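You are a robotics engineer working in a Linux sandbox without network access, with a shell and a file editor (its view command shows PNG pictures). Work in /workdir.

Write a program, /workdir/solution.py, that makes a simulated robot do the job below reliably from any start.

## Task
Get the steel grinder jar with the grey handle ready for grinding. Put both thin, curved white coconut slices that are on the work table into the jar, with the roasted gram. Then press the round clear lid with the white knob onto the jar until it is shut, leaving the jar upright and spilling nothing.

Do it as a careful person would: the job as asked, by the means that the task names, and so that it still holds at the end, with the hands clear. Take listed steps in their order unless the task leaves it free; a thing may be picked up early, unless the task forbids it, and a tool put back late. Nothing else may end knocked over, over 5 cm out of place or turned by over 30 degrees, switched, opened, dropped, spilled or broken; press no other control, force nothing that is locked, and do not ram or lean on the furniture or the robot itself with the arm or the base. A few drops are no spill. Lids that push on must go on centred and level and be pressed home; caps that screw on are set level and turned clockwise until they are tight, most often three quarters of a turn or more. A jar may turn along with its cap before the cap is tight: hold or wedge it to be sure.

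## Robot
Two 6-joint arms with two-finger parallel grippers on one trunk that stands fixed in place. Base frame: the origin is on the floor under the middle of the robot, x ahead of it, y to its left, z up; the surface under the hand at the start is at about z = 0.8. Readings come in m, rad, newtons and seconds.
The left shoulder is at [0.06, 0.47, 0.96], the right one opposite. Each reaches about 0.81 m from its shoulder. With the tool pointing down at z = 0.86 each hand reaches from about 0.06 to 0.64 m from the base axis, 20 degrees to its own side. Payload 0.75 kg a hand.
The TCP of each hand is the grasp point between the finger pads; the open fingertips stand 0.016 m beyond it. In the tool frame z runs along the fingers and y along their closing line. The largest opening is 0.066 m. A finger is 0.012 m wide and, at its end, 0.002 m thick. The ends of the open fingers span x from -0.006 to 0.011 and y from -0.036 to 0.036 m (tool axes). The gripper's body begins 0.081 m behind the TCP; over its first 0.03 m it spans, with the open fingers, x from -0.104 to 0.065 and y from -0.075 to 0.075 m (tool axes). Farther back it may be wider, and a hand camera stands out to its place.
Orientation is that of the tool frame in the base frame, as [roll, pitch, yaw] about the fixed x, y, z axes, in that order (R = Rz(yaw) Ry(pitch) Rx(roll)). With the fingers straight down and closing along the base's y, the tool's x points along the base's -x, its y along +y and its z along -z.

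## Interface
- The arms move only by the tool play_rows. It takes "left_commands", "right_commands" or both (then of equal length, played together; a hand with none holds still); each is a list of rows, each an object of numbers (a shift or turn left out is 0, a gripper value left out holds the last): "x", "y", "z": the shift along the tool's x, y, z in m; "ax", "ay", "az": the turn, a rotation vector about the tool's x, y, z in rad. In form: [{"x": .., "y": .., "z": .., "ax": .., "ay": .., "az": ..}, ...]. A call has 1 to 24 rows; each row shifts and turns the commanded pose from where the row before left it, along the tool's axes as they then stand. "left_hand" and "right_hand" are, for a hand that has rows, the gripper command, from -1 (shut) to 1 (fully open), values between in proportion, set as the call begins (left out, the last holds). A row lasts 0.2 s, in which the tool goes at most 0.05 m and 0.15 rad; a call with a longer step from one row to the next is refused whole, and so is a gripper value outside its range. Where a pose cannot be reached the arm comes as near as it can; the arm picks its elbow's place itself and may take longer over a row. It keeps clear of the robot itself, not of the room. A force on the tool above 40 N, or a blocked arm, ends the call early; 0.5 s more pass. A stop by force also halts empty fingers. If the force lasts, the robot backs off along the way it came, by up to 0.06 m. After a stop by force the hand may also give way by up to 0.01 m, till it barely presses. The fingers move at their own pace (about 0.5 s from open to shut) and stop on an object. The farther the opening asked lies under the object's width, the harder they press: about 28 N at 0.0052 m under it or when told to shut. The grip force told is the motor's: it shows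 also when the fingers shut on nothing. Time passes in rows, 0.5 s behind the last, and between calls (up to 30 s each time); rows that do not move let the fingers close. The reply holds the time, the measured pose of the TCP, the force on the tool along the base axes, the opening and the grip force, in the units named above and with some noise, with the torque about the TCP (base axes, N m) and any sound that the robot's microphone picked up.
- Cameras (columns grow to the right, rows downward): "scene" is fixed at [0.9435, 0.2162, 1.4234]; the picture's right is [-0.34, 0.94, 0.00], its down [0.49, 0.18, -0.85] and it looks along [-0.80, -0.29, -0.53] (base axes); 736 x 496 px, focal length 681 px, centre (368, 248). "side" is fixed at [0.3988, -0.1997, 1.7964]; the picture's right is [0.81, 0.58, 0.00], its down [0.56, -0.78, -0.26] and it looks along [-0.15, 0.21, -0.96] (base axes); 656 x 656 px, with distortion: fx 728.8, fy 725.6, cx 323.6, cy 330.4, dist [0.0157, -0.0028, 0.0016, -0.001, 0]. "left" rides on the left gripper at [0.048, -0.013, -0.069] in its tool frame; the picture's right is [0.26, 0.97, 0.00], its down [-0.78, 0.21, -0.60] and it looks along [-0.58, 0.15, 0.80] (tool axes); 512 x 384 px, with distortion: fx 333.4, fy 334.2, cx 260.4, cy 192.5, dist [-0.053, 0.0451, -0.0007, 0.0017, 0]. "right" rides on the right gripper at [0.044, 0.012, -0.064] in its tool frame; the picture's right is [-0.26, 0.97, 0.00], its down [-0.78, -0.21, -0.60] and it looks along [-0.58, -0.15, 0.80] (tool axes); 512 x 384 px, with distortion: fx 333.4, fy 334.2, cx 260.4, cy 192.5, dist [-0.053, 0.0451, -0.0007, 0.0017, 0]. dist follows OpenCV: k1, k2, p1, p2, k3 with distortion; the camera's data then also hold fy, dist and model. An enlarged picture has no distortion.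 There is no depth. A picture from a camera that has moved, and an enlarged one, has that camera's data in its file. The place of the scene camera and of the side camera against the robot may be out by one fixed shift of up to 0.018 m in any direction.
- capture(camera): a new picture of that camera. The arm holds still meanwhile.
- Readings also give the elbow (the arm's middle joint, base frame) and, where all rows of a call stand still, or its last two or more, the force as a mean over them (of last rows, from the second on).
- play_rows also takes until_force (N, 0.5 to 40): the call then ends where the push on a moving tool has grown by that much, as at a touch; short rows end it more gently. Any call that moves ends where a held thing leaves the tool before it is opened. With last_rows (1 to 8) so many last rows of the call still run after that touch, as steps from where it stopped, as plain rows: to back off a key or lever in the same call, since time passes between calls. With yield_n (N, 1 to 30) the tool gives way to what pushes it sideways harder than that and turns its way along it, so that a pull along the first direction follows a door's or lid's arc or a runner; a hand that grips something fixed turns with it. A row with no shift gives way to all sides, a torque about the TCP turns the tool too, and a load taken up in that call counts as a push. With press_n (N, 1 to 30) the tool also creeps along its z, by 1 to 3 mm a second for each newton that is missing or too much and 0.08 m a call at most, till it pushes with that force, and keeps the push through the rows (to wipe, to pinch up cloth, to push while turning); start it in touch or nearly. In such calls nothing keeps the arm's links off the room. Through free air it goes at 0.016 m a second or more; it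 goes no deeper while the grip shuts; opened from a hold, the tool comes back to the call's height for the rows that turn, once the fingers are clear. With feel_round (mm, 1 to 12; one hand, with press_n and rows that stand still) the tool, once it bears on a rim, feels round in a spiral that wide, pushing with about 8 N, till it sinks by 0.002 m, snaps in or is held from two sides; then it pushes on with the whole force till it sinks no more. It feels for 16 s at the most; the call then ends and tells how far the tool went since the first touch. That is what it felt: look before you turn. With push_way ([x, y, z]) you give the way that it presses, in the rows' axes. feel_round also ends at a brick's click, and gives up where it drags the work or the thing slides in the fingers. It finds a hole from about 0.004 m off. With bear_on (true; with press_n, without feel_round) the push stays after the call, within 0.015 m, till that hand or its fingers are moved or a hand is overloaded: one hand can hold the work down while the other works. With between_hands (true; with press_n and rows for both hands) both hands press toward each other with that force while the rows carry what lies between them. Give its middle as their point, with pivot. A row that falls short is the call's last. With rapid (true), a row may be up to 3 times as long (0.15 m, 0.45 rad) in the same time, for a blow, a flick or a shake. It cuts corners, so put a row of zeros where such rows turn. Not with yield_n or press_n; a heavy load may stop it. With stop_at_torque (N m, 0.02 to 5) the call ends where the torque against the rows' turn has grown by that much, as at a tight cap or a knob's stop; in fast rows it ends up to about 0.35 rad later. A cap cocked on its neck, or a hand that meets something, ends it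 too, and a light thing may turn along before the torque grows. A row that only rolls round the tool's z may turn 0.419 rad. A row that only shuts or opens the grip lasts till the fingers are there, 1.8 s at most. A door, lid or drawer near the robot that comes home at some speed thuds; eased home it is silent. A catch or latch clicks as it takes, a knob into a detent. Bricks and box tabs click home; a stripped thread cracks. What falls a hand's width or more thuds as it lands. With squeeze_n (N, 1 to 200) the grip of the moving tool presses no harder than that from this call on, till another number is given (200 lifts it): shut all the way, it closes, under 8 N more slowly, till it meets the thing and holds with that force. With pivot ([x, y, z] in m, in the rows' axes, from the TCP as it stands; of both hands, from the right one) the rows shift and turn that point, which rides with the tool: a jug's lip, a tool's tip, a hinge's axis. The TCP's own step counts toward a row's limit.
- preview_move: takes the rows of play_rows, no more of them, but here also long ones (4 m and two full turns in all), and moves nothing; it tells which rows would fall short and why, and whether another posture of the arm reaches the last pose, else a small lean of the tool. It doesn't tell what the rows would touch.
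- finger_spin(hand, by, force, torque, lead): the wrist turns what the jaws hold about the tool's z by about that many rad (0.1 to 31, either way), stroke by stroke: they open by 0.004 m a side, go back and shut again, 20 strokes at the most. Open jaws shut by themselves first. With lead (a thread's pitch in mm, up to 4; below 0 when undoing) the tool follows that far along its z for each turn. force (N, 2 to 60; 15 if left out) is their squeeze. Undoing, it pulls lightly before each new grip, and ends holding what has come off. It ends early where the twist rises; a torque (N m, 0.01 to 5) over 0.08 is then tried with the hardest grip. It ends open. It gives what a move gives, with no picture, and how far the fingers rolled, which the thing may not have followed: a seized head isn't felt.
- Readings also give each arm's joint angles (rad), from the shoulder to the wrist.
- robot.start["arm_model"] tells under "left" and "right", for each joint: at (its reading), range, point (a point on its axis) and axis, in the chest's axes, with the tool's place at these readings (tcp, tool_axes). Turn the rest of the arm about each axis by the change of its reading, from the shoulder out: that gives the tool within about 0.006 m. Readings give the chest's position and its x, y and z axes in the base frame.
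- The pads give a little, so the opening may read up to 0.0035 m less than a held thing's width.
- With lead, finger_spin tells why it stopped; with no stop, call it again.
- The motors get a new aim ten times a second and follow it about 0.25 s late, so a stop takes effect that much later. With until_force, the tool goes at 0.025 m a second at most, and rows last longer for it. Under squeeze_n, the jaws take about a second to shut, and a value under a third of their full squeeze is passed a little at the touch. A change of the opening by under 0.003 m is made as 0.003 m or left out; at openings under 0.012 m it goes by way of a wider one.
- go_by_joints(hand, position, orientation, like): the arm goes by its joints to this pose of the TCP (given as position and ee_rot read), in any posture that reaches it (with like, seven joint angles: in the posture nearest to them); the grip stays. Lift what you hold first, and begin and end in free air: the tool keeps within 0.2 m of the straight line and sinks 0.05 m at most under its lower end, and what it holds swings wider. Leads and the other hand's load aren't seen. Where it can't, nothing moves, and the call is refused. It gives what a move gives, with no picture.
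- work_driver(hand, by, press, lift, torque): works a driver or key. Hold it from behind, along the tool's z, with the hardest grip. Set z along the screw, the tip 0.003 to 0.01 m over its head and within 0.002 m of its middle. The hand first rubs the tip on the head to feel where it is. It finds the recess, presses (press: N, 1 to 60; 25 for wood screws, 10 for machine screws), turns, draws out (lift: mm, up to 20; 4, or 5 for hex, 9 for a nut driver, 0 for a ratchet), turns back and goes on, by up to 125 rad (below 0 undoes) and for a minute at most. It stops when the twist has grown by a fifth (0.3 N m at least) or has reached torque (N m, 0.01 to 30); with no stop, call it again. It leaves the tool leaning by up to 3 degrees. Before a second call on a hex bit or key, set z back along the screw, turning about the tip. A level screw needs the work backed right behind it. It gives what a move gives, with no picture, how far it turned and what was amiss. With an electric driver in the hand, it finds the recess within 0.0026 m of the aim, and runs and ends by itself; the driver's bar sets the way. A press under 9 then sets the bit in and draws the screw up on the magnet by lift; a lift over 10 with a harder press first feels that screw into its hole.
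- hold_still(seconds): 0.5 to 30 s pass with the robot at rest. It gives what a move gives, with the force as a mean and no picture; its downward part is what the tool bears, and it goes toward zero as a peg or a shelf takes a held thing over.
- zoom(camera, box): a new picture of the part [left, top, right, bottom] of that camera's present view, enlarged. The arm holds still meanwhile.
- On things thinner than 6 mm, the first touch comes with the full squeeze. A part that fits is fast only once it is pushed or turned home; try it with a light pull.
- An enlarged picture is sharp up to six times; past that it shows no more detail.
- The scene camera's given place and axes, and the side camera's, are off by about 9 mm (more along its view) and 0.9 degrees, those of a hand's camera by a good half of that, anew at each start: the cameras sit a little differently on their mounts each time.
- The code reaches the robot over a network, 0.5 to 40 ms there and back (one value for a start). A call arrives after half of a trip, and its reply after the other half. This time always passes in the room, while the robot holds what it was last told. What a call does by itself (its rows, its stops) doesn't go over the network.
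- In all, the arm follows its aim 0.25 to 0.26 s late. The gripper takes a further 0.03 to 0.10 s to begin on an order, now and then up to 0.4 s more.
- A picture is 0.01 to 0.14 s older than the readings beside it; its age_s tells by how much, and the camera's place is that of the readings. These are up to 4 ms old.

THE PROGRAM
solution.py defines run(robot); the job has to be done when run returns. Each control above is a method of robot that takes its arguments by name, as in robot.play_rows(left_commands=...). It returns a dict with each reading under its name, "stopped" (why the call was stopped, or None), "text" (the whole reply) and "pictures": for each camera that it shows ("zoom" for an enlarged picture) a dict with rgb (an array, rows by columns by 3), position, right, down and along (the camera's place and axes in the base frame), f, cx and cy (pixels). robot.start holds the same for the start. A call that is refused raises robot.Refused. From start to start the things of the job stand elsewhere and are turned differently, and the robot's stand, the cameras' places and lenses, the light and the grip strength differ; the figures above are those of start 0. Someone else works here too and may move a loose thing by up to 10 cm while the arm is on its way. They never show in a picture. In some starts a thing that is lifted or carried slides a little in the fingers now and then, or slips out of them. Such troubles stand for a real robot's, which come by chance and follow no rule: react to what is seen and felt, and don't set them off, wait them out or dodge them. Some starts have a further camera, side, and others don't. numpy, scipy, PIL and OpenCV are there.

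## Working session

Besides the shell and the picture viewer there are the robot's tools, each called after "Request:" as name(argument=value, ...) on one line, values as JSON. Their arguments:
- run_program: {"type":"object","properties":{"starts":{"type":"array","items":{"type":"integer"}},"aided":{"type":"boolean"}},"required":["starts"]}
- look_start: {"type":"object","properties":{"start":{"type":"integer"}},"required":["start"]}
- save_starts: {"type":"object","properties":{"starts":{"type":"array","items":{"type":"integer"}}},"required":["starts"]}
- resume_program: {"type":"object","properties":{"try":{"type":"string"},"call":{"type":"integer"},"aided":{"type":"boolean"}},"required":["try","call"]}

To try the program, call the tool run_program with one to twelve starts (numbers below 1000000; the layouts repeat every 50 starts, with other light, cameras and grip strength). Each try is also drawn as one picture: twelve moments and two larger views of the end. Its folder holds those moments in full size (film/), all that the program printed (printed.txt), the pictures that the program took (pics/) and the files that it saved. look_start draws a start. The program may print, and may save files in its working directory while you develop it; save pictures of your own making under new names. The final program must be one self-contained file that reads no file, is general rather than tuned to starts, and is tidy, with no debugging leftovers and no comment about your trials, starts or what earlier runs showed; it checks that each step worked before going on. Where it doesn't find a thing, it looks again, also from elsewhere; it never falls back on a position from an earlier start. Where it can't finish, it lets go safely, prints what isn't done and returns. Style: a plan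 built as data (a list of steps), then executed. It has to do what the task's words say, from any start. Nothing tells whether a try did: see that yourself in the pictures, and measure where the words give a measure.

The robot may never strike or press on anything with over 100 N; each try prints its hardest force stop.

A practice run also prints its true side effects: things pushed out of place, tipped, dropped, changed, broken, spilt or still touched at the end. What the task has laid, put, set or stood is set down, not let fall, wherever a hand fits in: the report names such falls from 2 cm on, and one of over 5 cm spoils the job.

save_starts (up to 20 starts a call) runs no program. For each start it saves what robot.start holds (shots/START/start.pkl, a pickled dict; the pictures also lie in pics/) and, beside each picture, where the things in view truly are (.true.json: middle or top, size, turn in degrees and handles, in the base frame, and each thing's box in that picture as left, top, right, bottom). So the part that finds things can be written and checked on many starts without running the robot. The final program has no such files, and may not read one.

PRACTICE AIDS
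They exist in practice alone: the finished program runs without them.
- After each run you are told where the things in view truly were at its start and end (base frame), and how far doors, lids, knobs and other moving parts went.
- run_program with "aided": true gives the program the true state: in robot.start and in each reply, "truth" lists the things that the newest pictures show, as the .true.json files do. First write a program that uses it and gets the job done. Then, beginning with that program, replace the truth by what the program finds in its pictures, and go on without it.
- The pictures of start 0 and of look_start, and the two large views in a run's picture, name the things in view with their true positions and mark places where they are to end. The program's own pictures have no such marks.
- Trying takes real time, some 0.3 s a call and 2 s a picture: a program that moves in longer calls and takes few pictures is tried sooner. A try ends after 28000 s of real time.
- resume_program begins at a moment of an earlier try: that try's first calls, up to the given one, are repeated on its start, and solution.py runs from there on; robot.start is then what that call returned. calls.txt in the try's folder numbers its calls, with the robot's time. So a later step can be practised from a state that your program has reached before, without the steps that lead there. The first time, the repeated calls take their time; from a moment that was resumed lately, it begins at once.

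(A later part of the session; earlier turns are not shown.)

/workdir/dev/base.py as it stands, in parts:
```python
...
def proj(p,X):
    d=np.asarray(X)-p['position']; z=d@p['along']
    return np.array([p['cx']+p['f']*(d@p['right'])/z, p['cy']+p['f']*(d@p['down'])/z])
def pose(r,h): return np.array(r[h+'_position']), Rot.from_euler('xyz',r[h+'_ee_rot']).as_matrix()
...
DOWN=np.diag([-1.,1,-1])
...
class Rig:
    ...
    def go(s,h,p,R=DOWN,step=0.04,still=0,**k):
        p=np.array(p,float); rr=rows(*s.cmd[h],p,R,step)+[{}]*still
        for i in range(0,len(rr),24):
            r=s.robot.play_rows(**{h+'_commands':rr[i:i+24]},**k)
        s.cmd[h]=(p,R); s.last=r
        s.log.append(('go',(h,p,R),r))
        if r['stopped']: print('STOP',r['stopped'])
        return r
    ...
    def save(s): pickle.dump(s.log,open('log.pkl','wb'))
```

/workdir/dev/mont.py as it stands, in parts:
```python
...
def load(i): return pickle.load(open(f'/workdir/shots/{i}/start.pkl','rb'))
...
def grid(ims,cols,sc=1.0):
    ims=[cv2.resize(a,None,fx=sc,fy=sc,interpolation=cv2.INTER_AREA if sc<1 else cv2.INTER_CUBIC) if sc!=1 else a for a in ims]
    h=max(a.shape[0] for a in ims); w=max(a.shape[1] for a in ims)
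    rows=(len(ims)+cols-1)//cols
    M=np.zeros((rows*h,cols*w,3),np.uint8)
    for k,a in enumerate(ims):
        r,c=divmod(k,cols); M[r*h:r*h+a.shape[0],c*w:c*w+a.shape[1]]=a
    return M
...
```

```bash
cd /workdir && cat > dev/ba.py <<'E'
import sys; sys.path.insert(0,'/workdir/dev')
from base import *; from kin import *
from scipy.optimize import least_squares
from scipy.sparse import lil_matrix
np.set_printoptions(linewidth=200,suppress=True,precision=1)
Z=0.8
def KD(p): return np.array([[p['f'],0,p['cx']],[0,p.get('fy',p['f']),p['cy']],[0,0,1]]), np.array(p.get('dist',np.zeros(5)),float)
def axes(p): return Rot.from_matrix(np.array([p['right'],p['down'],p['along']]).T).as_matrix()
def ortho(p,res=0.001,box=(0.15,-0.55,0.75,0.55),hand=False):
    K,D=KD(p); R=axes(p)
    xs=np.arange(box[0],box[2],res); ys=np.arange(box[1],box[3],res)
    X,Y=np.meshgrid(xs,ys); P=np.stack([X,Y,np.full_like(X,Z)],-1)
    c=(P-p['position'])@R; n=c[...,:2]/np.maximum(c[...,2:],1e-6)
    r2=(n**2).sum(-1); k=1+D[0]*r2+D[1]*r2**2
    x,y=n[...,0],n[...,1]
    u=K[0,0]*(x*k+2*D[2]*x*y+D[3]*(r2+2*x*x))+K[0,2]; v=K[1,1]*(y*k+D[2]*(r2+2*y*y)+2*D[3]*x*y)+K[1,2]
    u[(r2>1.3)|(c[...,2]<0)]=-10
    im=cv2.remap(p['rgb'],u.astype('f4'),v.astype('f4'),cv2.INTER_LINEAR)
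    ok=(im.max(-1)>0)
    g=cv2.cvtColor(im,cv2.COLOR_RGB2GRAY).astype('f4')
    ok&=cv2.blur(g,(3,3))>35
    return g,ok,n,box,res
sift=cv2.SIFT_create(contrastThreshold=0.02)
def feats(p,res):
    g,ok,n,box,res=ortho(p,res)
    w=ok.astype('f4'); s=0.012/res
    m=cv2.GaussianBlur(g*w,(0,0),s)/np.maximum(cv2.GaussianBlur(w,(0,0),s),1e-3)
    h=np.clip(128+250*(g-m)/(m+10)*w,0,255).astype('u1')
    kp,d=sift.detectAndCompute(h,cv2.erode(ok.astype('u1'),np.ones((9,9))))
    xy=np.array([k.pt for k in kp],'f4')
    nn=cv2.remap(n.astype('f4'),xy[None,:,0],xy[None,:,1],cv2.INTER_LINEAR)[0]
    return xy*res+box[:2],nn,d
def hit(t,R,n):
    d=np.c_[n,np.ones(len(n))]@R.T; return t[:2]+d[:,:2]*((Z-t[2])/d[:,2:])
def solve(pics):
    F=[feats(p,0.001) for p in pics]; bf=cv2.BFMatcher(); M=[]
    for i in range(len(pics)):
        for j in range(i):
            m=[a for a,b in bf.knnMatch(F[i][2],F[j][2],k=2) if a.distance<0.8*b.distance]
            a=np.array([x.queryIdx for x in m],int); b=np.array([x.trainIdx for x in m],int)
            k=np.linalg.norm(F[i][0][a]-F[j][0][b],axis=1)<0.1; a=a[k];b=b[k]
            if len(a)<15: continue
            H,k=cv2.findHomography(F[i][0][a]*1000,F[j][0][b]*1000,cv2.RANSAC,1.5)
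            k=k.ravel()>0
            if k.sum()<15: continue
            a=a[k];b=b[k]; s=np.random.permutation(len(a))[:60]
            M.append((i,j,F[i][1][a[s]],F[j][1][b[s]],k.sum()))
    T0=np.array([p['position'] for p in pics]); R0=[axes(p) for p in pics]
    def unpack(x):
        x=x.reshape(-1,6); return T0+x[:,:3],[Rot.from_rotvec(v).as_matrix()@R for v,R in zip(x[:,3:],R0)]
    def res(x):
        T,R=unpack(x); out=[]
        for i,j,a,b,_ in M:
            out.append(((hit(T[i],R[i],a)-hit(T[j],R[j],b))/0.0005*(T0[i,2]+T0[j,2]-2*Z)/(T[i,2]+T[j,2]-2*Z)).ravel())
        out.append((x.reshape(-1,6)/[0.02,0.02,0.02,0.2,0.2,0.2]).ravel())
        return np.concatenate(out)
    n=len(pics); S=lil_matrix((len(res(np.zeros(6*n))),6*n),dtype=int); o=0
    for i,j,a,b,_ in M:
        S[o:o+2*len(a),6*i:6*i+6]=1; S[o:o+2*len(a),6*j:6*j+6]=1; o+=2*len(a)
    for k in range(6*n): S[o+k,k]=1
    from scipy.optimize._numdiff import approx_derivative
    from scipy.sparse.linalg import spsolve
    from scipy.sparse import diags
    x=np.zeros(6*n); S=S.tocsr()
    for it in range(12):
        r=res(x); J=approx_derivative(res,x,method='2-point',sparsity=S,abs_step=1e-6)
        w=1/(1+(r/(3 if it>3 else 30))**2); JW=J.T@diags(w)
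        x-=np.linalg.solve((JW@J).toarray(),JW@r)
    print('pairs',len(M),'med res mm',np.median(np.abs(res(x)))*0.5)
    cnt=np.zeros(n,int)
    for i,j,a,b,k in M: cnt[i]+=k; cnt[j]+=k
    return (*unpack(x),cnt,M)
if __name__=='__main__':
  for run in sys.argv[1:]:
    L=pickle.load(open(f'/workdir/runs/{run}/log.pkl','rb'))
    pics=[];info=[]
    for k,a,r in L:
        if k in('go','hold','start'): last=r
        if k=='cap': pics.append(r['pictures'][a]); info.append((a,last))
    T,R,cnt,M=solve(pics)
    pickle.dump((T,R,cnt,info,[{k:v for k,v in p.items() if k!='rgb'} for p in pics]),open(f'/workdir/dev/ba_{run}.pkl','wb'))
    for p,(c,r),t,Q,n in zip(pics,info,T,R,cnt):
        dR=Q@axes(p).T
        if c in('left','right'):
            x,Rt=pose(r,c); tcp=t+dR@(x-p['position'])
            print(c[0],np.round(x*100),'yaw %4.0f'%np.degrees(np.arctan2(-Rt[1,0],-Rt[0,0])),'dcam',(t-p['position'])*1e3,'dtcp',(tcp-x)*1e3,'rot',np.degrees(Rot.from_matrix(dR).as_rotvec()),n)
        else: print(c,(t-p['position'])*1e3,np.degrees(Rot.from_matrix(dR).as_rotvec()),n)
E
time python3 dev/ba.py 004_start0 004_start4
```

```text
pairs 618 med res mm 0.17191299614089045
scene [  8.6 -15.   -7.9] [ 1.4 -0.4  0.2] 11942
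side [ 16.   -7.3 -16. ] [ 0.4  0.5 -0.5] 13581
r [ 30. -25. 105.] yaw    0 dcam [-7.   6.   8.9] dtcp [-6.2  8.3  9.1] rot [ 1.3 -0.6  1. ] 5952
r [ 38. -25. 105.] yaw    0 dcam [-8.3  5.6  8.7] dtcp [-7.4  7.7  9. ] rot [ 1.2 -0.7  1. ] 2478
r [ 30. -15. 105.] yaw   -0 dcam [-6.9  4.6  9.5] dtcp [-6.3  7.1  9.6] rot [ 1.5 -0.4  1. ] 6019
r [ 38. -12. 100.] yaw    0 dcam [-8.1  4.5  9.5] dtcp [-7.4  6.8  9.7] rot [ 1.4 -0.5  1. ] 2851
r [ 32.  -0. 103.] yaw    0 dcam [-7.5  3.4 10. ] dtcp [-7.   5.8 10. ] rot [ 1.6 -0.4  0.9] 4067
r [ 32.   0. 103.] yaw    0 dcam [-6.9  4.2 10.1] dtcp [-6.4  6.5 10.1] rot [ 1.5 -0.3  0.9] 3887
r [25. -5. 99.] yaw   -0 dcam [-6.2  4.6 11.1] dtcp [-5.7  7.1 11. ] rot [ 1.6 -0.3  1. ] 3790
r [ 25. -25. 100.] yaw   -0 dcam [-6.5  6.4  9.8] dtcp [-5.8  8.9 10. ] rot [ 1.5 -0.5  1.1] 6186
r [ 28. -25.  93.] yaw    0 dcam [-7.2  6.4 10.2] dtcp [-6.4  8.8 10.4] rot [ 1.4 -0.5  1.1] 6243
r [ 27. -25.  96.] yaw   -0 dcam [-6.4  6.5 10.4] dtcp [-5.7  8.9 10.5] rot [ 1.4 -0.5  1.1] 6304
r [ 28. -25.  93.] yaw   -0 dcam [-7.   6.2 10.3] dtcp [-6.3  8.7 10.5] rot [ 1.4 -0.5  1.1] 6335
r [ 28. -25.  92.] yaw   30 dcam [-7.6 -0.8 10.2] dtcp [-7.9  1.4 10.6] rot [ 1.2 -0.   1.1] 3412
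r [ 28. -25.  92.] yaw   60 dcam [-4.4 -7.3 10. ] dtcp [-5.4 -5.7 10.3] rot [0.9 0.3 1.1] 2924
r [ 28. -25.  92.] yaw   89 dcam [  2.  -11.9   9.9] dtcp [  0.5 -11.2  10.2] rot [0.4 0.5 1.2] 3783
r [ 27. -25.  92.] yaw   -0 dcam [-7.1  6.3 10.3] dtcp [-6.3  8.7 10.5] rot [ 1.4 -0.5  1.1] 6264
r [ 28. -25.  92.] yaw  -44 dcam [ 0.1 14.9 11. ] dtcp [ 2.2 16.6 10.9] rot [ 1.1 -1.2  1.1] 4602
r [ 28. -25.  92.] yaw  -90 dcam [10.8 15.9 11.6] dtcp [13.3 16.1 11. ] rot [ 0.4 -1.5  1.1] 3908
r [ 28. -25.  92.] yaw   -0 dcam [-7.2  6.7 10.4] dtcp [-6.4  9.1 10.6] rot [ 1.4 -0.5  1.1] 6034
r [ 37. -25.  92.] yaw    0 dcam [-8.1  5.9 10.1] dtcp [-7.3  8.1 10.4] rot [ 1.3 -0.6  1.1] 2052
r [ 33. -25.  91.] yaw    0 dcam [-7.4  6.3 10.6] dtcp [-6.6  8.6 10.8] rot [ 1.4 -0.5  1.1] 4291
r [ 32. -35.  92.] yaw   -0 dcam [-7.6  7.1 10.3] dtcp [-6.7  9.2 10.5] rot [ 1.1 -0.6  1.1] 2648
r [ 32. -25.  92.] yaw   -0 dcam [-7.6  6.4 10.5] dtcp [-6.8  8.7 10.7] rot [ 1.3 -0.6  1.1] 4581
r [ 21. -25.  92.] yaw   -0 dcam [-6.   7.2 10.9] dtcp [-5.4  9.7 11. ] rot [ 1.5 -0.4  1.1] 995
r [ 21. -25.  88.] yaw   -0 dcam [-5.7  7.2 11.4] dtcp [-5.4  9.8 11.3] rot [ 1.5 -0.1  1.1] 302
l [ 30.  25. 105.] yaw    0 dcam [ 4.  -4.  -0.5] dtcp [ 4.3 -9.2 -1. ] rot [-1.5  0.3 -4. ] 6213
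l [ 38.  25. 105.] yaw    0 dcam [ 3.3 -3.7 -0.8] dtcp [ 3.9 -9.1 -1.2] rot [-1.6  0.1 -4.1] 1856
l [ 30.  15. 105.] yaw    0 dcam [ 3.7 -2.8 -0.5] dtcp [ 3.8 -7.9 -1.1] rot [-1.3  0.5 -4.1] 5757
l [ 38.  12. 100.] yaw    0 dcam [ 3.3 -2.3 -0.2] dtcp [ 3.5 -7.4 -0.8] rot [-1.4  0.4 -4. ] 1485
l [ 32.   0. 103.] yaw    0 dcam [ 3.2 -0.2 -0.8] dtcp [ 3.2 -5.5 -1.5] rot [-1.2  0.6 -4.5] 3971
l [ 32.  -0. 103.] yaw    0 dcam [ 3.8 -1.  -0.4] dtcp [ 3.9 -6.2 -1.1] rot [-1.1  0.6 -4.6] 3925
l [25.  5. 99.] yaw    0 dcam [ 4.1 -1.7  0.2] dtcp [ 3.9 -6.4 -0.8] rot [-1.1  0.8 -4. ] 4350
l [ 24.  25. 100.] yaw    0 dcam [ 4.3 -4.5  0.2] dtcp [ 4.5 -9.4 -0.5] rot [-1.4  0.5 -3.8] 7862
l [27. 25. 93.] yaw    0 dcam [ 4.3 -4.7  0.4] dtcp [ 4.6 -9.2  0. ] rot [-1.3  0.2 -3.5] 8126
l [27. 25. 96.] yaw    0 dcam [ 4.6 -4.5  0.2] dtcp [ 4.9 -9.2 -0.4] rot [-1.4  0.4 -3.6] 8251
l [27. 25. 93.] yaw    0 dcam [ 4.5 -4.4  0.3] dtcp [ 4.8 -9.  -0.1] rot [-1.3  0.2 -3.5] 8227
l [27. 25. 92.] yaw   30 dcam [ 4.4 -6.1  0.9] dtcp [ 6.1 -9.9  0.1] rot [-1.2  0.2 -3.5] 5183
l [27. 25. 92.] yaw   60 dcam [ 5.4 -7.8  1.2] dtcp [  7.8 -10.2   0.2] rot [-1.2  0.3 -3.4] 6462
l [27. 25. 92.] yaw   90 dcam [ 6.8 -8.8  0.8] dtcp [ 9.3 -9.6 -0.1] rot [-1.1  0.3 -3.4] 5642
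l [27. 25. 92.] yaw    0 dcam [ 4.7 -4.4  0.6] dtcp [ 5.  -8.9  0.2] rot [-1.3  0.2 -3.5] 7838
l [27. 25. 92.] yaw  -45 dcam [ 6.2 -2.5 -0.6] dtcp [ 4.2 -6.8 -0.1] rot [-1.4  0.3 -3.5] 3456
l [27. 25. 92.] yaw  -89 dcam [ 8.2 -2.5 -1.1] dtcp [ 4.8 -4.8 -0. ] rot [-1.3  0.3 -3.5] 3166
l [27. 25. 92.] yaw   -0 dcam [ 4.5 -4.7  0.5] dtcp [ 4.8 -9.3  0.1] rot [-1.3  0.2 -3.5] 7612
l [37. 25. 92.] yaw    0 dcam [ 3.7 -4.4  0.3] dtcp [ 4.3 -9.2  0.1] rot [-1.4  0.  -3.5] 2169
l [32. 25. 92.] yaw   -0 dcam [ 4.1 -4.6  0.6] dtcp [ 4.5 -9.2  0.2] rot [-1.4  0.2 -3.5] 4886
l [32. 35. 92.] yaw    0 dcam [ 4.7 -5.5  0.2] dtcp [  5.6 -10.3   0.1] rot [-1.5 -0.2 -3.5] 3402
l [32. 25. 92.] yaw    0 dcam [ 4.2 -4.4  0.2] dtcp [ 4.7 -9.  -0.1] rot [-1.4  0.1 -3.5] 5198
l [20. 25. 92.] yaw    0 dcam [ 4.6 -4.9  0.6] dtcp [ 4.7 -9.2  0. ] rot [-1.2  0.4 -3.4] 1110
l [21. 25. 89.] yaw    0 dcam [ 4.9 -4.8  0.8] dtcp [ 5.1 -8.9  0.5] rot [-1.1  0.2 -3.3] 430
pairs 632 med res mm 0.1640693751300939
scene [ -8.    1.6 -13.3] [-0.5 -0.3  0.9] 4965
side [  2.9   5.7 -16.7] [ 0.1  0.6 -0.7] 17154
r [ 30. -25. 105.] yaw   -0 dcam [-4.4 -4.3  0.8] dtcp [-8.8 -3.7 -2. ] rot [ 1.4  3.2 -1.4] 8917
r [ 38. -25. 105.] yaw    0 dcam [-4.9 -5.3  0.4] dtcp [-9.  -4.2 -2.4] rot [ 1.7  3.1 -1.3] 4236
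r [ 30. -15. 105.] yaw   -0 dcam [-2.7 -7.4  2. ] dtcp [-7.3 -7.3 -0.9] rot [ 0.9  3.5 -1.3] 10165
r [ 38. -12. 100.] yaw   -0 dcam [-3.4 -7.8  2.3] dtcp [-7.9 -7.4 -0.6] rot [ 1.1  3.4 -1.3] 4073
r [ 32.  -0. 103.] yaw   -0 dcam [ -0.7 -12.3   3.1] dtcp [ -4.9 -12.2   0.4] rot [ 0.3  3.4 -0.4] 7380
r [ 32.   0. 103.] yaw    0 dcam [ -0.5 -12.6   2.7] dtcp [ -4.6 -12.4   0. ] rot [ 0.3  3.3 -0.2] 6932
r [24. -5. 99.] yaw   -0 dcam [-0.1 -8.6  4.6] dtcp [-4.9 -9.6  1.8] rot [ 0.2  3.6 -1.5] 5244
r [ 24. -24. 100.] yaw    0 dcam [-3.4 -3.4  1.9] dtcp [-8.1 -3.7 -1. ] rot [ 1.   3.4 -1.9] 8137
r [ 27. -25.  93.] yaw    0 dcam [-3.7 -2.1  2.1] dtcp [-8.1 -2.9 -0.6] rot [ 1.   3.1 -2.5] 8688
r [ 27. -25.  96.] yaw    0 dcam [-3.7 -2.9  2. ] dtcp [-8.3 -3.2 -0.7] rot [ 1.1  3.3 -2.2] 8808
r [ 28. -25.  93.] yaw   -0 dcam [-3.5 -2.2  1.9] dtcp [-7.9 -2.9 -0.8] rot [ 1.   3.1 -2.5] 8793
r [ 28. -25.  93.] yaw   30 dcam [-2.  -3.9  1.1] dtcp [-5.2 -4.6 -1.1] rot [ 1.   3.1 -2.5] 4908
r [ 28. -25.  92.] yaw   60 dcam [ 0.3 -4.8  0. ] dtcp [-1.9 -4.9 -1.1] rot [ 1.1  3.1 -2.5] 4821
r [ 28. -25.  92.] yaw   90 dcam [ 2.9 -4.5 -1.7] dtcp [ 1.3 -3.6 -1.4] rot [ 1.1  3.1 -2.5] 4487
r [ 28. -25.  92.] yaw    0 dcam [-3.6 -2.   2. ] dtcp [-8.  -2.8 -0.7] rot [ 1.   3.1 -2.5] 8637
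r [ 27. -25.  92.] yaw  -45 dcam [-3.9  1.4  1.4] dtcp [-9.7  1.7 -0.6] rot [ 1.   3.2 -2.5] 6893
r [ 27. -25.  92.] yaw  -90 dcam [-1.7  4.2 -0.6] dtcp [-7.7  6.3 -0.6] rot [ 1.1  3.2 -2.5] 5325
r [ 27. -25.  92.] yaw   -0 dcam [-3.7 -2.1  2. ] dtcp [-8.2 -2.9 -0.7] rot [ 1.   3.1 -2.5] 8565
r [ 37. -25.  92.] yaw    0 dcam [-4.6 -2.8  1.4] dtcp [-8.8 -2.8 -1.3] rot [ 1.5  2.9 -2.3] 2839
r [ 32. -25.  91.] yaw    0 dcam [-3.9 -2.4  2.1] dtcp [-8.4 -2.7 -0.6] rot [ 1.3  3.  -2.5] 5842
r [ 32. -35.  92.] yaw    0 dcam [-4.8  0.2  0.7] dtcp [-8.7  0.4 -1.7] rot [ 1.8  2.6 -2.6] 4042
r [ 33. -25.  92.] yaw    0 dcam [-4.1 -2.3  1.7] dtcp [-8.4 -2.7 -1. ] rot [ 1.3  3.  -2.5] 5963
r [ 20. -25.  92.] yaw   -0 dcam [-3.  -1.9  2.8] dtcp [-7.7 -3.2  0.2] rot [ 0.5  3.3 -2.6] 1408
r [ 21. -25.  89.] yaw   -0 dcam [-2.6 -1.3  2.4] dtcp [-7.1 -3.1 -0.1] rot [ 0.4  3.1 -2.9] 535
l [ 30.  26. 105.] yaw   -0 dcam [ 3.2  3.  -1.5] dtcp [ 2.9  4.9 -1.4] rot [ 1.6  0.3 -0.1] 6854
l [ 38.  25. 105.] yaw    0 dcam [ 1.8  2.  -1.7] dtcp [ 1.2  3.8 -1.8] rot [ 1.5  0.5 -0.1] 2614
l [ 30.  15. 105.] yaw   -0 dcam [ 3.4  4.3 -1.9] dtcp [ 3.5  6.3 -1.5] rot [ 1.7 -0.  -0.1] 7395
l [ 38.  12. 100.] yaw    0 dcam [ 1.5  3.9 -1.1] dtcp [ 1.4  5.8 -0.8] rot [ 1.7  0.1 -0.1] 2369
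l [ 32.   0. 103.] yaw   -0 dcam [ 2.3  6.1 -2. ] dtcp [ 2.4  8.3 -1.4] rot [ 1.7 -0.2  0.2] 5928
l [ 32.  -0. 103.] yaw   -0 dcam [ 1.7  6.9 -2.4] dtcp [ 1.8  9.2 -1.9] rot [ 1.7 -0.2  0.3] 5831
l [24.  5. 99.] yaw   -0 dcam [ 4.1  6.3 -1.5] dtcp [ 4.6  8.3 -0.7] rot [ 1.7 -0.4 -0.1] 4903
l [ 24.  25. 100.] yaw    0 dcam [ 4.2  3.5 -1.2] dtcp [ 4.2  5.3 -0.8] rot [ 1.7  0.1 -0.2] 8762
l [27. 24. 93.] yaw    0 dcam [ 3.4  3.4 -0.4] dtcp [ 3.2  5.  -0.3] rot [ 1.6  0.2 -0.4] 9501
l [27. 25. 96.] yaw    0 dcam [ 3.7  3.4 -0.4] dtcp [ 3.5  5.1 -0.2] rot [ 1.6  0.2 -0.3] 8947
l [27. 25. 93.] yaw    0 dcam [ 3.6  3.7 -0.1] dtcp [ 3.4  5.3 -0. ] rot [ 1.6  0.2 -0.4] 9683
l [27. 25. 92.] yaw   30 dcam [ 2.2  4.1 -0.9] dtcp [ 2.1  5.9 -0.1] rot [ 1.7  0.3 -0.4] 5508
l [27. 25. 92.] yaw   60 dcam [ 0.8  3.7 -1.4] dtcp [0.5 5.8 0. ] rot [ 1.8  0.5 -0.4] 5960
l [27. 25. 92.] yaw   90 dcam [-0.5  2.4 -1.9] dtcp [-1.   4.8 -0.2] rot [ 1.9  0.7 -0.4] 5521
l [27. 25. 92.] yaw    0 dcam [ 3.6  3.4 -0.2] dtcp [ 3.4  5.  -0. ] rot [ 1.6  0.3 -0.4] 9134
l [27. 25. 92.] yaw  -45 dcam [4.8 1.7 0.6] dtcp [ 4.4  3.1 -0.2] rot [ 1.3  0.3 -0.4] 3540
l [27. 25. 92.] yaw  -90 dcam [ 4.2 -0.5  1. ] dtcp [ 3.3  0.9 -0.1] rot [ 1.3  0.4 -0.4] 3012
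l [27. 25. 92.] yaw    0 dcam [ 3.4  3.4 -0.1] dtcp [3.2 4.9 0.1] rot [ 1.6  0.3 -0.4] 9116
l [37. 25. 92.] yaw    0 dcam [1.7 2.5 0.1] dtcp [ 1.2  4.  -0. ] rot [ 1.5  0.5 -0.4] 3334
l [33. 25. 91.] yaw    0 dcam [2.5 3.  0.1] dtcp [2.1 4.6 0.2] rot [ 1.5  0.4 -0.4] 6007
l [32. 35. 92.] yaw    0 dcam [2.4 1.1 0.5] dtcp [1.5 2.3 0.1] rot [ 1.3  0.8 -0.4] 3926
l [32. 25. 92.] yaw    0 dcam [2.5 2.8 0. ] dtcp [2.1 4.3 0. ] rot [ 1.5  0.4 -0.4] 6433
l [21. 25. 92.] yaw    0 dcam [ 5.1  4.3 -0.2] dtcp [5.2 5.9 0.2] rot [ 1.7  0.  -0.4] 1185
l [21. 24. 89.] yaw    0 dcam [4.8 4.4 0.1] dtcp [4.9 5.9 0.4] rot [ 1.6  0.  -0.5] 364
real	3m45.642s
user	5m53.274s
sys	0m2.664s
```

```bash
cd /workdir && cat > dev/e3.py <<'E'
def run(robot):
    g=Rig(robot); rng=np.random.default_rng(0)
    g.go('left',[0.27,0.5,1.1])
    h='right'
    for p0 in (np.array([0.35,-0.3,0.95]),np.array([0.35,-0.05,1.0])):
        g.go(h,p0)
        for i in range(30):
            sc=[0.003,0.01,0.015][i%3]
            g.go(h,p0+rng.normal(size=3)*sc, Rot.from_rotvec(rng.normal(size=3)*sc*2).as_matrix()@DOWN)
    g.go(h,[0.35,-0.3,0.95])
    g.go(h,[0.35,-0.3,0.86],right_hand=-1)
    for z in np.arange(0.83,0.775,-0.004): g.go(h,[0.35,-0.3,z],still=2)
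    for z in np.arange(0.78,0.86,0.008): g.go(h,[0.35,-0.3,z],still=2)
    r=robot.go_by_joints(hand=h,position=[0.4,-0.3,0.95],orientation=[3.1416,0,3.1416]); print(r['text'][:900]); g.cmd[h]=(np.array([0.4,-0.3,0.95]),DOWN); g.log.append(('go',(h,*g.cmd[h]),r))
    g.go(h,[0.35,-0.3,0.86])
    g.go(h,[0.35,-0.3,0.78],step=0.004,until_force=6)
    print(g.last['text'][:300])
    g.go(h,[0.35,-0.3,0.78]);g.go(h,[0.35,-0.3,0.88])
    print(robot.preview_move(right_commands=[dict(x=-0.4,y=0.3)]))
    g.save()
E
cat dev/base.py dev/e3.py > solution.py
```

```text
(no output)
```

Request:
run_program(starts=[0,4])

```text
start 0: the program ran to its end; ended at 89 s after 95 calls; force stops 2, the hardest at 53 N; side effects: none; picture: runs/005_start0/film.png
truly, at the start (base frame, m): coconut slice middle [0.488, -0.195, 0.803], turned -31.0 degrees; grinder jar middle [0.295, 0.026, 0.856], turned 11.0 degrees; coconut slice middle [0.281, -0.123, 0.803], turned 107.0 degrees; lid latch middle [0.223, 0.012, 0.904], slid to 0.0 (shut 0.0, open 0.009); jar spindle middle [0.317, 0.03, 0.831], turned to -0.0 degrees (shut 0.0, open 360.0); grinder jar lid middle [0.39, 0.2, 0.823], turned -90.0 degrees
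truly, at the end (base frame, m): coconut slice middle [0.488, -0.195, 0.803], turned -31.0 degrees; grinder jar middle [0.295, 0.026, 0.856], turned 11.0 degrees; coconut slice middle [0.281, -0.123, 0.803], turned 107.0 degrees; dough ball middle [0.555, -0.41, 0.816]; small steel plate middle [0.575, -0.45, 0.809], turned -90.0 degrees; dough ball middle [0.614, -0.451, 0.817]; tablespoon middle [0.621, -0.145, 0.809], turned -101.0 degrees; lid latch middle [0.223, 0.012, 0.904], slid to 0.0 (shut 0.0, open 0.009); jar spindle middle [0.317, 0.03, 0.831], turned to -0.0 degrees (shut 0.0, open 360.0); steel bowl middle [0.565, 0.55, 0.828], turned -90.0 degrees; grinder jar lid middle [0.39, 0.2, 0.823], turned -90.0 degrees
truly, parts that move: lid latch slides from 0 (shut) to 9 (open) mm: 0 at the start, 0 to 0 on the way, 0 at the end; jar spindle turns from 0 (shut) to 360 (open) degrees: -0 at the start, -0 to -0 on the way, -0 at the end
STOP stopped in row 2 (right hand): the force on the tool passed its limit at 53 N (the readings are from after the stop); the commanded pose is now the measured one
STOP stopped in row 3 (right hand): the force on the tool passed its limit at 50 N (the readings are from after the stop); the commanded pose is now the measured one
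t: 82.8
left_position: [0.2686, 0.5013, 1.0986]
left_ee_rot: [-3.122, 0.0, -3.138]
left_wrist_force: [0.8, 0.2, 0.2]
left_ft_torque: [-0.03, -0.03, 0.03]
left_gripper_width: 0.0659
left_finger_force: 0.1
left_joint angles: [-0.168, -0.478, 0.0, 1.901, 0.019, 1.723, -0.161]
left_elbow: [-0.024, 0.456, 1.254]
right_position: [0.3959, -0.2999, 0.9453]
right_ee_rot: [-3.138, -0.01, 3.138]
right_wrist_force: [-12.7, -4.6, -2.2]
right_ft_torque: [0.18, -0.17, -0.05]
right_gripper_width: 0.0
right_finger_force: 0.1
right_joint angles: [0.468, 0.129, 0.0, 1.798, 0.002, 1.227, 0.469]
right_elbow: [0.1471, -0.4259, 1.2501]
chest position: [-0.0001, -0.0, 0.96]
chest axes: [[1.0, 0.0, 0.0], [0.0, 1.0, 0.0], [0.0, 0.0, 1.0]]
stops so far: 2, the hardest at 53 N
STOP stopped in row 13 (right hand): the force on the tool changed by as much as was asked; the commanded pose now lies on the row's line, as far along as the tool got
t: 87.2
left_position: [0.2685, 0.5013, 1.0986]
left_ee_rot: [-3.122, 0.001, -3.138]
left_wrist_force: [1.2, -0.4, 0.2]
left_ft_torque: [0.02, -0.01, 0.0]
left_gripper_width: 0.0659
left_finger_force: 0.0
left_joint angles: [-0.168, -0.478, 0.0, 1.901, 0.019, 1.723, -0.161]
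left_elbow: [-0.024, 0.45
{'stopped': None, 'text': 'right hand would fall short: row 1 (row 1: the arm is stretched; short by 0.252 m and 0.0 rad; no clear posture reaches the last pose from here)', 'right hand would fall short': 'row 1 (row 1: the arm is stretched; short by 0.252 m and 0.0 rad; no clear posture reaches the last pose from here)', 'pictures': {}}

start 4: the program ran to its end; ended at 91 s after 95 calls; force stops 2, the hardest at 48 N; side effects: none; picture: runs/005_start4/film.png
truly, at the start (base frame, m): coconut slice middle [0.469, -0.041, 0.803], turned -49.0 degrees; grinder jar middle [0.291, 0.013, 0.856], turned 177.0 degrees; coconut slice middle [0.25, -0.143, 0.803], turned -125.0 degrees; lid latch middle [0.364, 0.009, 0.904], slid to 0.0 (shut 0.0, open 0.009); jar spindle middle [0.268, 0.014, 0.831], turned to -0.0 degrees (shut 0.0, open 360.0); grinder jar lid middle [0.39, 0.2, 0.823], turned -90.0 degrees
truly, at the end (base frame, m): coconut slice middle [0.469, -0.041, 0.803], turned -49.0 degrees; grinder jar middle [0.291, 0.013, 0.856], turned 177.0 degrees; coconut slice middle [0.25, -0.143, 0.803], turned -125.0 degrees; dough ball middle [0.555, -0.41, 0.816]; dough ball middle [0.549, -0.486, 0.816]; small steel plate middle [0.575, -0.45, 0.809], turned -90.0 degrees; lid latch middle [0.364, 0.009, 0.904], slid to 0.0 (shut 0.0, open 0.009); dough ball middle [0.614, -0.451, 0.817]; tablespoon middle [0.621, -0.145, 0.809], turned -101.0 degrees; jar spindle middle [0.268, 0.014, 0.831], turned to -0.0 degrees (shut 0.0, open 360.0); measuring cup middle [0.7, -0.32, 0.817], turned -98.0 degrees; steel bowl middle [0.565, 0.55, 0.828], turned -90.0 degrees; grinder jar lid middle [0.39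, 0.2, 0.823], turned -90.0 degrees
truly, parts that move: lid latch slides from 0 (shut) to 9 (open) mm: 0 at the start, 0 to 0 on the way, 0 at the end; jar spindle turns from 0 (shut) to 360 (open) degrees: -0 at the start, -0 to -0 on the way, -0 at the end
STOP stopped in row 3 (right hand): the force on the tool passed its limit at 48 N (the readings are from after the stop); the commanded pose is now the measured one
STOP stopped in row 3 (right hand): the force on the tool passed its limit at 45 N (the readings are from after the stop); the commanded pose is now the measured one
t: 84.4
left_position: [0.2683, 0.5032, 1.0972]
left_ee_rot: [-3.126, -0.004, -3.138]
left_wrist_force: [0.0, -0.7, 0.4]
left_ft_torque: [-0.02, -0.02, 0.03]
left_gripper_width: 0.0659
left_finger_force: 0.0
left_joint angles: [-0.173, -0.476, 0.0, 1.904, 0.016, 1.721, -0.168]
left_elbow: [-0.0238, 0.455, 1.2541]
right_position: [0.3959, -0.3, 0.9447]
right_ee_rot: [-3.14, -0.011, -3.14]
right_wrist_force: [-13.4, -5.4, -2.6]
right_ft_torque: [0.24, -0.28, -0.1]
right_gripper_width: 0.0
right_finger_force: 0.1
right_joint angles: [0.466, 0.129, 0.0, 1.801, 0.003, 1.223, 0.463]
right_elbow: [0.147, -0.426, 1.2498]
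chest position: [0.0001, -0.0001, 0.9598]
chest axes: [[1.0, 0.0, 0.0], [0.0, 1.0, 0.0], [0.0, 0.0, 1.0]]
stops so far: 2, the hardest at 48 N
STOP stopped in row 14 (right hand): the force on the tool changed by as much as was asked; the commanded pose now lies on the row's line, as far along as the tool got
t: 88.8
left_position: [0.2683, 0.5032, 1.0972]
left_ee_rot: [-3.126, -0.004, -3.138]
left_wrist_force: [1.2, 0.2, -0.2]
left_ft_torque: [0.0, 0.02, 0.02]
left_gripper_width: 0.0659
left_finger_force: 0.0
left_joint angles: [-0.173, -0.476, 0.0, 1.904, 0.016, 1.721, -0.168]
left_elbow: [-0.0238, 0.4
{'stopped': None, 'text': 'right hand would fall short: row 1 (row 1: the arm is stretched; short by 0.251 m and 0.0 rad; no clear posture reaches the last pose from here)', 'right hand would fall short': 'row 1 (row 1: the arm is stretched; short by 0.251 m and 0.0 rad; no clear posture reaches the last pose from here)', 'pictures': {}}
```

```bash
cd /workdir && python3 - <<'E'
import sys; sys.path.insert(0,'/workdir/dev')
from base import *; from kin import *
import matplotlib
E
python3 - <<'E'
import sys; sys.path.insert(0,'/workdir/dev')
from base import *; from kin import *
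np.set_printoptions(linewidth=200,suppress=True,precision=1)
for st in (0,4):
  L=pickle.load(open(f'/workdir/runs/005_start{st}/log.pkl','rb'))
  h='right';K=Kin(L[0][2],h); qp=None; D=[]
  for k,a,r in L[2:]:
    _,p,R=a
    q=np.array(r[h+'_joint angles'])[J6]; x,Q=pose(r,h)
    qm=K.ik(x,Q,q); qc=K.ik(p,R,q)
    D.append((p,x,qc-qm,qm-(qm if qp is None else qp),r[h+'_wrist_force'],r[h+'_ft_torque'],r['stopped'])); qp=qm
  lag=np.array([d[2] for d in D[:62]])*1e3; mv=np.array([d[3] for d in D[:62]])*1e3
  for j in range(6):
      s=''
      for part in (slice(1,31),slice(32,62)):
        l=lag[part,j]; m=mv[part,j]
        s+=' | up %.1f+-%.1f dn %.1f+-%.1f'%(l[m>6].mean(),l[m>6].std(),l[m<-6].mean(),l[m<-6].std())+' small '+str(np.round(np.percentile(l[abs(m)<3],[0,100]) if (abs(m)<3).any() else 0))
      print(j,s)
  if st==0:
    for d in D[62:]: print(np.round(d[0][2]*1e3),np.round(d[1]*1e3,1),'lag',d[2]*1e3,'F',d[4],d[5],(d[6] or '')[:10])
E
```

```text
0  | up 7.7+-2.2 dn 0.3+-1.1 small [2. 5.] | up 5.1+-0.7 dn -1.7+-1.5 small [1. 1.]
1  | up 14.4+-2.4 dn -23.6+-2.2 small [-15.  14.] | up 7.9+-4.9 dn -39.4+-3.0 small [-38.   2.]
2  | up 9.1+-2.7 dn -12.5+-3.0 small [-13.   8.] | up 15.4+-8.7 dn -4.4+-7.8 small [3. 3.]
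3  | up -7.2+-2.0 dn -14.0+-1.6 small [-12.  -8.] | up 1.4+-2.0 dn -5.5+-1.6 small [-1. -1.]
4  | up 7.9+-2.9 dn -2.1+-3.8 small [-7.  3.] | up 1.7+-5.8 dn -8.5+-4.4 small [-3.  4.]
5  | up 11.5+-2.9 dn 4.2+-3.0 small [ 8. 12.] | up 4.3+-2.6 dn -1.1+-2.8 small [-1.  5.]
950.0 [ 350.6 -296.2  944.2] lag [ -1.1 -26.5  11.3 -14.   -3.8   2.5] F [13.2, 8.9, 0.0] [-0.07, 0.27, -0.05] 
860.0 [ 352.  -297.4  866.7] lag [  2.7  15.    6.8 -13.7  -5.3  11.6] F [2.1, 1.7, 6.2] [-0.16, 0.2, 0.02] 
830.0 [ 352.6 -297.3  835.6] lag [  3.3  12.8   5.8 -14.9  -2.   12.1] F [1.7, 0.0, 7.0] [-0.21, 0.25, 0.04] 
826.0 [ 352.8 -297.1  831.5] lag [  3.1  12.1   6.5 -15.1  -2.1  12.2] F [1.5, -0.6, 7.4] [-0.24, 0.24, 0.02] 
822.0 [ 352.9 -297.   827.4] lag [  2.9  11.7   6.7 -15.3  -1.9  10.3] F [2.6, 0.0, 7.0] [-0.21, 0.27, 0.05] 
818.0 [ 353.3 -296.9  823.9] lag [  3.   12.6   7.7 -14.7  -2.9  10.1] F [1.9, -0.4, 6.4] [-0.21, 0.26, 0.06] 
814.0 [ 353.6 -296.5  819.7] lag [  2.7  10.8   9.8 -15.6  -4.1  10.6] F [1.8, 0.2, 6.3] [-0.23, 0.24, 0.04] 
810.0 [ 353.5 -296.7  816.2] lag [  2.8  13.2   8.5 -15.1  -4.2  10.4] F [3.5, -1.0, 11.5] [-0.17, 0.42, -0.06] 
806.0 [ 353.7 -296.8  816.1] lag [  3.3  23.2  11.2 -15.2 -16.9  13. ] F [-1.5, -2.9, 23.0] [-0.25, 0.66, -0.05] 
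802.0 [ 353.9 -296.8  816. ] lag [  4.1  34.5  11.7 -16.3 -26.   14.6] F [-4.9, -4.7, 34.5] [-0.37, 0.88, -0.01] 
798.0 [ 353.7 -295.1  816.3] lag [ -1.6  46.7  12.6 -13.7 -34.3   8.2] F [1.1, 0.7, 2.1] [0.06, 0.09, -0.04] stopped in
794.0 [ 354.2 -295.   816.3] lag [ -1.2  58.6  12.7 -13.4 -41.8   8.3] F [-0.7, 1.4, 8.8] [-0.19, 0.43, -0.02] 
790.0 [ 354.4 -294.8  816.2] lag [ -2.   69.6  13.8 -11.9 -52.2   7.6] F [-4.8, -1.6, 20.0] [-0.22, 0.69, -0.06] 
786.0 [ 354.6 -294.9  816.1] lag [ -1.6  81.2  13.8 -11.7 -61.6   8. ] F [-8.2, -4.4, 33.4] [-0.36, 0.91, -0.01] 
782.0 [ 354.2 -294.9  816.3] lag [ -2.7  93.6  14.1 -10.3 -74.7   5.8] F [-2.4, -2.2, 3.4] [0.18, -0.11, -0.04] stopped in
778.0 [ 354.3 -294.8  816.2] lag [ -2.8 104.5  15.5 -10.3 -87.    5.7] F [-0.8, 1.0, 14.1] [-0.23, 0.56, -0.07] 
780.0 [ 354.2 -294.8  816.2] lag [ -2.9  98.9  14.7 -10.3 -80.7   5.6] F [-0.6, -0.7, 8.8] [0.01, 0.17, -0.03] 
788.0 [ 352.3 -296.1  816.5] lag [ -2.7  76.6  13.9  -9.5 -70.5   5.9] F [0.4, 0.7, -7.3] [0.24, -0.25, -0.05] 
796.0 [ 349.6 -297.6  820.4] lag [ -3.6  66.1  11.   -7.8 -69.3   3.7] F [-0.5, -1.5, -11.6] [0.24, -0.26, -0.06] 
804.0 [ 349.6 -297.7  828. ] lag [ -2.7  62.8  14.1  -9.1 -70.9   5.3] F [-0.3, -0.7, -11.9] [0.26, -0.26, -0.05] 
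812.0 [ 349.4 -297.7  836. ] lag [ -3.   61.6  15.7  -8.8 -71.2   4.7] F [0.1, 0.1, -9.6] [0.19, -0.25, -0.07] 
820.0 [ 349.4 -297.8  844.5] lag [ -2.7  61.3  18.1  -8.6 -73.4   4.6] F [-0.6, 0.1, -11.5] [0.23, -0.26, -0.07] 
828.0 [ 349.  -297.9  852.1] lag [ -3.1  59.7  18.4  -8.4 -72.    4. ] F [0.5, 0.7, -10.5] [0.28, -0.27, 0.0] 
836.0 [ 349.1 -298.1  860.3] lag [ -2.   59.8  18.6  -9.2 -69.7   5.4] F [-0.4, 1.2, -11.3] [0.2, -0.25, -0.01] 
844.0 [ 348.2 -298.3  867.9] lag [ -3.9  59.1  17.7  -6.8 -69.    1.9] F [-0.1, 1.3, -9.8] [0.2, -0.24, -0.05] 
852.0 [ 348.6 -298.3  876.9] lag [ -2.2  58.9  21.8  -8.8 -71.9   4.5] F [-0.7, -0.1, -11.0] [0.25, -0.28, -0.07] 
950.0 [ 395.9 -299.9  945.3] lag [ -4.4  -0.6 -15.9  -1.4   6.   -7.5] F [-12.7, -4.6, -2.2] [0.18, -0.17, -0.05] 
860.0 [ 350.9 -300.9  861.6] lag [ 4.6  1.8  4.2 -1.9 -7.5  2.2] F [1.6, 0.5, 6.3] [-0.07, 0.19, -0.01] 
780.0 [ 350.8 -300.   816.3] lag [  -0.2   97.5   18.2    3.6 -114.7   -6.5] F [1.5, -0.2, 3.2] [0.15, -0.07, -0.04] stopped in
780.0 [ 350.8 -300.   816.4] lag [  -0.2   97.7   18.2    3.6 -115.    -6.5] F [2.6, 0.9, 1.7] [0.1, 0.01, -0.04] 
880.0 [ 348.3 -301.6  905.5] lag [  -0.1   38.3   49.5    3.2 -113.7   -4.1] F [0.2, -0.2, -9.0] [0.16, -0.15, -0.01] 
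0  | up 9.1+-1.8 dn 1.6+-2.3 small [-1.  4.] | up 5.0+-2.2 dn -1.4+-2.3 small [5. 5.]
1  | up 14.5+-1.9 dn -21.3+-3.6 small [-27.  13.] | up 10.3+-4.2 dn -32.3+-1.5 small [-35.   5.]
2  | up 8.9+-5.0 dn -13.2+-3.8 small [-17.   8.] | up 11.9+-5.5 dn -6.3+-6.4 small [-6. -6.]
3  | up -7.7+-1.9 dn -16.8+-3.1 small [-17. -14.] | up -0.5+-2.6 dn -7.9+-2.5 small [-6. -6.]
4  | up 7.9+-3.1 dn -5.2+-4.4 small [-6. -2.] | up 2.2+-4.5 dn -7.6+-4.4 small [-10.   3.]
5  | up 14.7+-3.3 dn 5.8+-3.5 small [11. 14.] | up 4.6+-4.0 dn -0.6+-3.1 small [-6.  9.]Traceback (most recent call last):
  File "<stdin>", line 3, in <module>
ModuleNotFoundError: No module named 'matplotlib'
```

```bash
cd /workdir && cat > dev/fitm.py <<'E'
import sys; sys.path.insert(0,'/workdir/dev')
from base import *; from kin import *
from scipy.optimize import least_squares
np.set_printoptions(linewidth=200,suppress=True,precision=2)
def axes(p): return Rot.from_matrix(np.array([p['right'],p['down'],p['along']]).T).as_matrix()
for run in sys.argv[1:]:
    T,R,cnt,info,pics=pickle.load(open(f'/workdir/dev/ba_{run}.pkl','rb'))
    L=pickle.load(open(f'/workdir/runs/{run}/log.pkl','rb'))
    for h in('right','left'):
        K=Kin(L[0][2],h); D=[]
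        for t,Q,n,(c,r),p in zip(T,R,cnt,info,pics):
            if c!=h or n<1000: continue
            x,Rt=pose(r,h); q=K.ik(x,Rt,np.array(r[h+'_joint angles'])[J6])
            D.append((q,Rt.T@(p['position']-x),Rt.T@axes(p),t,Q))
        mt=np.mean([d[1] for d in D],0); mR=Rot.from_matrix([d[2] for d in D]).mean().as_matrix()
        def res(v,pri):
            out=[]
            for q,_,_,t,Q in D:
                x,Rt,J=K.fk(q); g=-J[2]
                x,Rt,_=K.fk(q+v[:6]+v[18:24]*g)
                c=x+Rt@(mt+v[6:9]); C=Rt@Rot.from_rotvec(v[9:12]).as_matrix()@mR
                B=Rot.from_rotvec(v[15:18]).as_matrix(); o=np.array([0.35,0,0.8])
                c=B@(c-o)+o+v[12:15]; C=B@C
                out.append(np.r_[(c-t)/0.0003,Rot.from_matrix(C@Q.T).as_rotvec()/0.001])
            return np.r_[np.ravel(out),v/pri]
        for name,pri in (('off+mount+gauge',np.r_[[.05]*6,[.006]*3,[.01]*3,[.01]*2,1e-6,1e-6,1e-6,.01,[1e-6]*6]),('+sag',np.r_[[.05]*6,[.006]*3,[.01]*3,[.01]*2,1e-6,1e-6,1e-6,.01,[.05]*6]),('+base',np.r_[[.05]*6,[.006]*3,[.01]*3,[.01]*3,[.01]*3,[.05]*6])):
            s=least_squares(res,np.zeros(24),args=(pri,),x_scale=pri); e=s.fun[:-24].reshape(-1,6)
            v=s.x
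            print(run,h,name,'rms mm',np.sqrt((e[:,:3]**2).mean(0))*0.3,'deg',np.sqrt((e[:,3:]**2).mean(0))*0.057)
        print('    off',np.degrees(v[:6]),'mount',v[6:9]*1e3,np.degrees(v[9:12]),'base',v[12:15]*1e3,np.degrees(v[15:18]),'sag',v[18:]*1e3, 'mt',mt*1e3)
E
python3 dev/fitm.py 004_start0 004_start4
```

```text
004_start0 right off+mount+gauge rms mm [0.53 0.71 0.62] deg [0.06 0.06 0.07]
004_start0 right +sag rms mm [0.55 0.69 0.5 ] deg [0.07 0.07 0.07]
004_start0 right +base rms mm [0.48 0.64 0.46] deg [0.05 0.07 0.04]
    off [-0.23 -0.68 -1.25 -0.26  0.   -1.11] mount [13.57  6.43 -1.15] [-1.   -0.1  -0.07] base [2.04 0.06 2.32] [-0.19  0.5   0.04] sag [  0.     7.3   45.38 -19.93  50.38   0.01] mt [ 43.81  10.71 -64.1 ]
004_start0 left off+mount+gauge rms mm [0.48 0.61 0.58] deg [0.04 0.04 0.04]
004_start0 left +sag rms mm [0.48 0.59 0.39] deg [0.05 0.05 0.04]
004_start0 left +base rms mm [0.48 0.58 0.39] deg [0.05 0.05 0.03]
    off [-0.4  -0.14 -1.28  1.34 -0.06 -4.24] mount [ 2.3  -2.02  5.54] [ 0.09 -0.19  0.18] base [ 5.79 -3.49  2.59] [ 0.    0.05 -0.08] sag [  0.     5.02  53.76 -28.45  22.    -0.01] mt [ 47.98 -12.81 -69.55]
004_start4 right off+mount+gauge rms mm [0.76 0.6  0.86] deg [0.13 0.09 0.16]
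004_start4 right +sag rms mm [0.77 0.62 0.77] deg [0.13 0.1  0.16]
004_start4 right +base rms mm [0.56 0.58 0.5 ] deg [0.04 0.05 0.04]
    off [-1.08 -0.86 -1.63  2.68  2.47  0.15] mount [ 5.42 -5.12 11.7 ] [ 0.09 -0.14  0.06] base [0.39 2.53 1.45] [ 0.09  0.92 -0.08] sag [  0.     6.39  51.62 -17.38  42.8   -0.02] mt [ 47.09  13.42 -69.33]
004_start4 left off+mount+gauge rms mm [0.62 0.8  0.68] deg [0.04 0.04 0.04]
004_start4 left +sag rms mm [0.63 0.78 0.51] deg [0.05 0.06 0.04]
004_start4 left +base rms mm [0.6  0.73 0.49] deg [0.04 0.06 0.04]
    off [ 0.26 -0.21 -1.46 -0.73  2.16  0.24] mount [-1.5   2.1  15.19] [ 0.02 -0.42 -0.02] base [ 2.58 -0.36  9.65] [ 0.17  0.2  -0.07] sag [ -0.     4.12  51.55 -26.95  50.56  -0.  ] mt [ 47.55 -12.7  -69.45]
```

```bash
cd /workdir && python3 - <<'E'
import sys; sys.path.insert(0,'/workdir/dev')
from mont import *; from base import *
np.set_printoptions(linewidth=200,suppress=True,precision=1)
ims=[]
for i in range(12):
    s=load(i)
    for h in('left','right'):
        p=s['pictures'][h]; x,R=pose(s,h)
        A=R.T@np.array([p['right'],p['down'],p['along']]).T
        if i<8: print(i,h,R.T@(p['position']-x)*1e3,np.degrees(Rot.from_matrix(A).as_euler('xyz')),p['f'],p['cx'],p['cy'],p.get('dist'),p['rgb'].shape)
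        a=p['rgb'].copy()
        for sy in(-1,1):
            for xx in (-.006,.006):
                u=proj(p,x+R@[xx,sy*.033,.016]); cv2.circle(a,tuple(int(v) for v in u),2,(255,0,0),-1)
        ims.append(a[90:240,110:420])
save('dev/a.png',grid(ims,4))
E
```

```text
0 left [ 48.1 -12.8 -69.7] [-36.6  -0.   75.1] 333.4 260.4 192.5 [-0.1  0.  -0.   0.   0. ] (384, 512, 3)
0 right [ 44.   10.6 -63.9] [-36.6   0.1 104.9] 333.4 260.4 192.5 [-0.1  0.  -0.   0.   0. ] (384, 512, 3)
1 left [ 47.3 -13.  -69.1] [-36.7   0.1  75.2] 333.4 260.4 192.5 [-0.1  0.  -0.   0.   0. ] (384, 512, 3)
1 right [ 47.   11.9 -69.2] [-36.7   0.  104.9] 333.4 260.4 192.5 [-0.1  0.  -0.   0.   0. ] (384, 512, 3)
2 left [ 48.  -12.5 -69.5] [-36.5   0.   75.2] 333.4 260.4 192.5 [-0.1  0.  -0.   0.   0. ] (384, 512, 3)
2 right [ 48.7  13.4 -69.5] [-36.6  -0.1 104.9] 333.4 260.4 192.5 [-0.1  0.  -0.   0.   0. ] (384, 512, 3)
3 left [ 47.7 -12.2 -69.5] [-36.5   0.   75.2] 333.4 260.4 192.5 [-0.1  0.  -0.   0.   0. ] (384, 512, 3)
3 right [ 48.4  13.5 -69.5] [-36.6  -0.  104.9] 333.4 260.4 192.5 [-0.1  0.  -0.   0.   0. ] (384, 512, 3)
4 left [ 47.4 -13.  -69.7] [-36.6   0.1  75.1] 333.4 260.4 192.5 [-0.1  0.  -0.   0.   0. ] (384, 512, 3)
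4 right [ 46.8  13.4 -69.4] [-36.5   0.  104.8] 333.4 260.4 192.5 [-0.1  0.  -0.   0.   0. ] (384, 512, 3)
5 left [ 47.9 -12.5 -69.5] [-36.6   0.   75.1] 333.4 260.4 192.5 [-0.1  0.  -0.   0.   0. ] (384, 512, 3)
5 right [ 47.1  13.4 -69.6] [-36.6  -0.  104.8] 333.4 260.4 192.5 [-0.1  0.  -0.   0.   0. ] (384, 512, 3)
6 left [ 47.6 -12.7 -69.3] [-36.7   0.   75.2] 333.4 260.4 192.5 [-0.1  0.  -0.   0.   0. ] (384, 512, 3)
6 right [ 47.4  13.5 -69. ] [-36.7  -0.1 104.9] 333.4 260.4 192.5 [-0.1  0.  -0.   0.   0. ] (384, 512, 3)
7 left [ 48.  -12.8 -69.7] [-36.6   0.   75.2] 333.4 260.4 192.5 [-0.1  0.  -0.   0.   0. ] (384, 512, 3)
7 right [ 47.   12.3 -69.4] [-36.6   0.  104.8] 333.4 260.4 192.5 [-0.1  0.  -0.   0.   0. ] (384, 512, 3)
```

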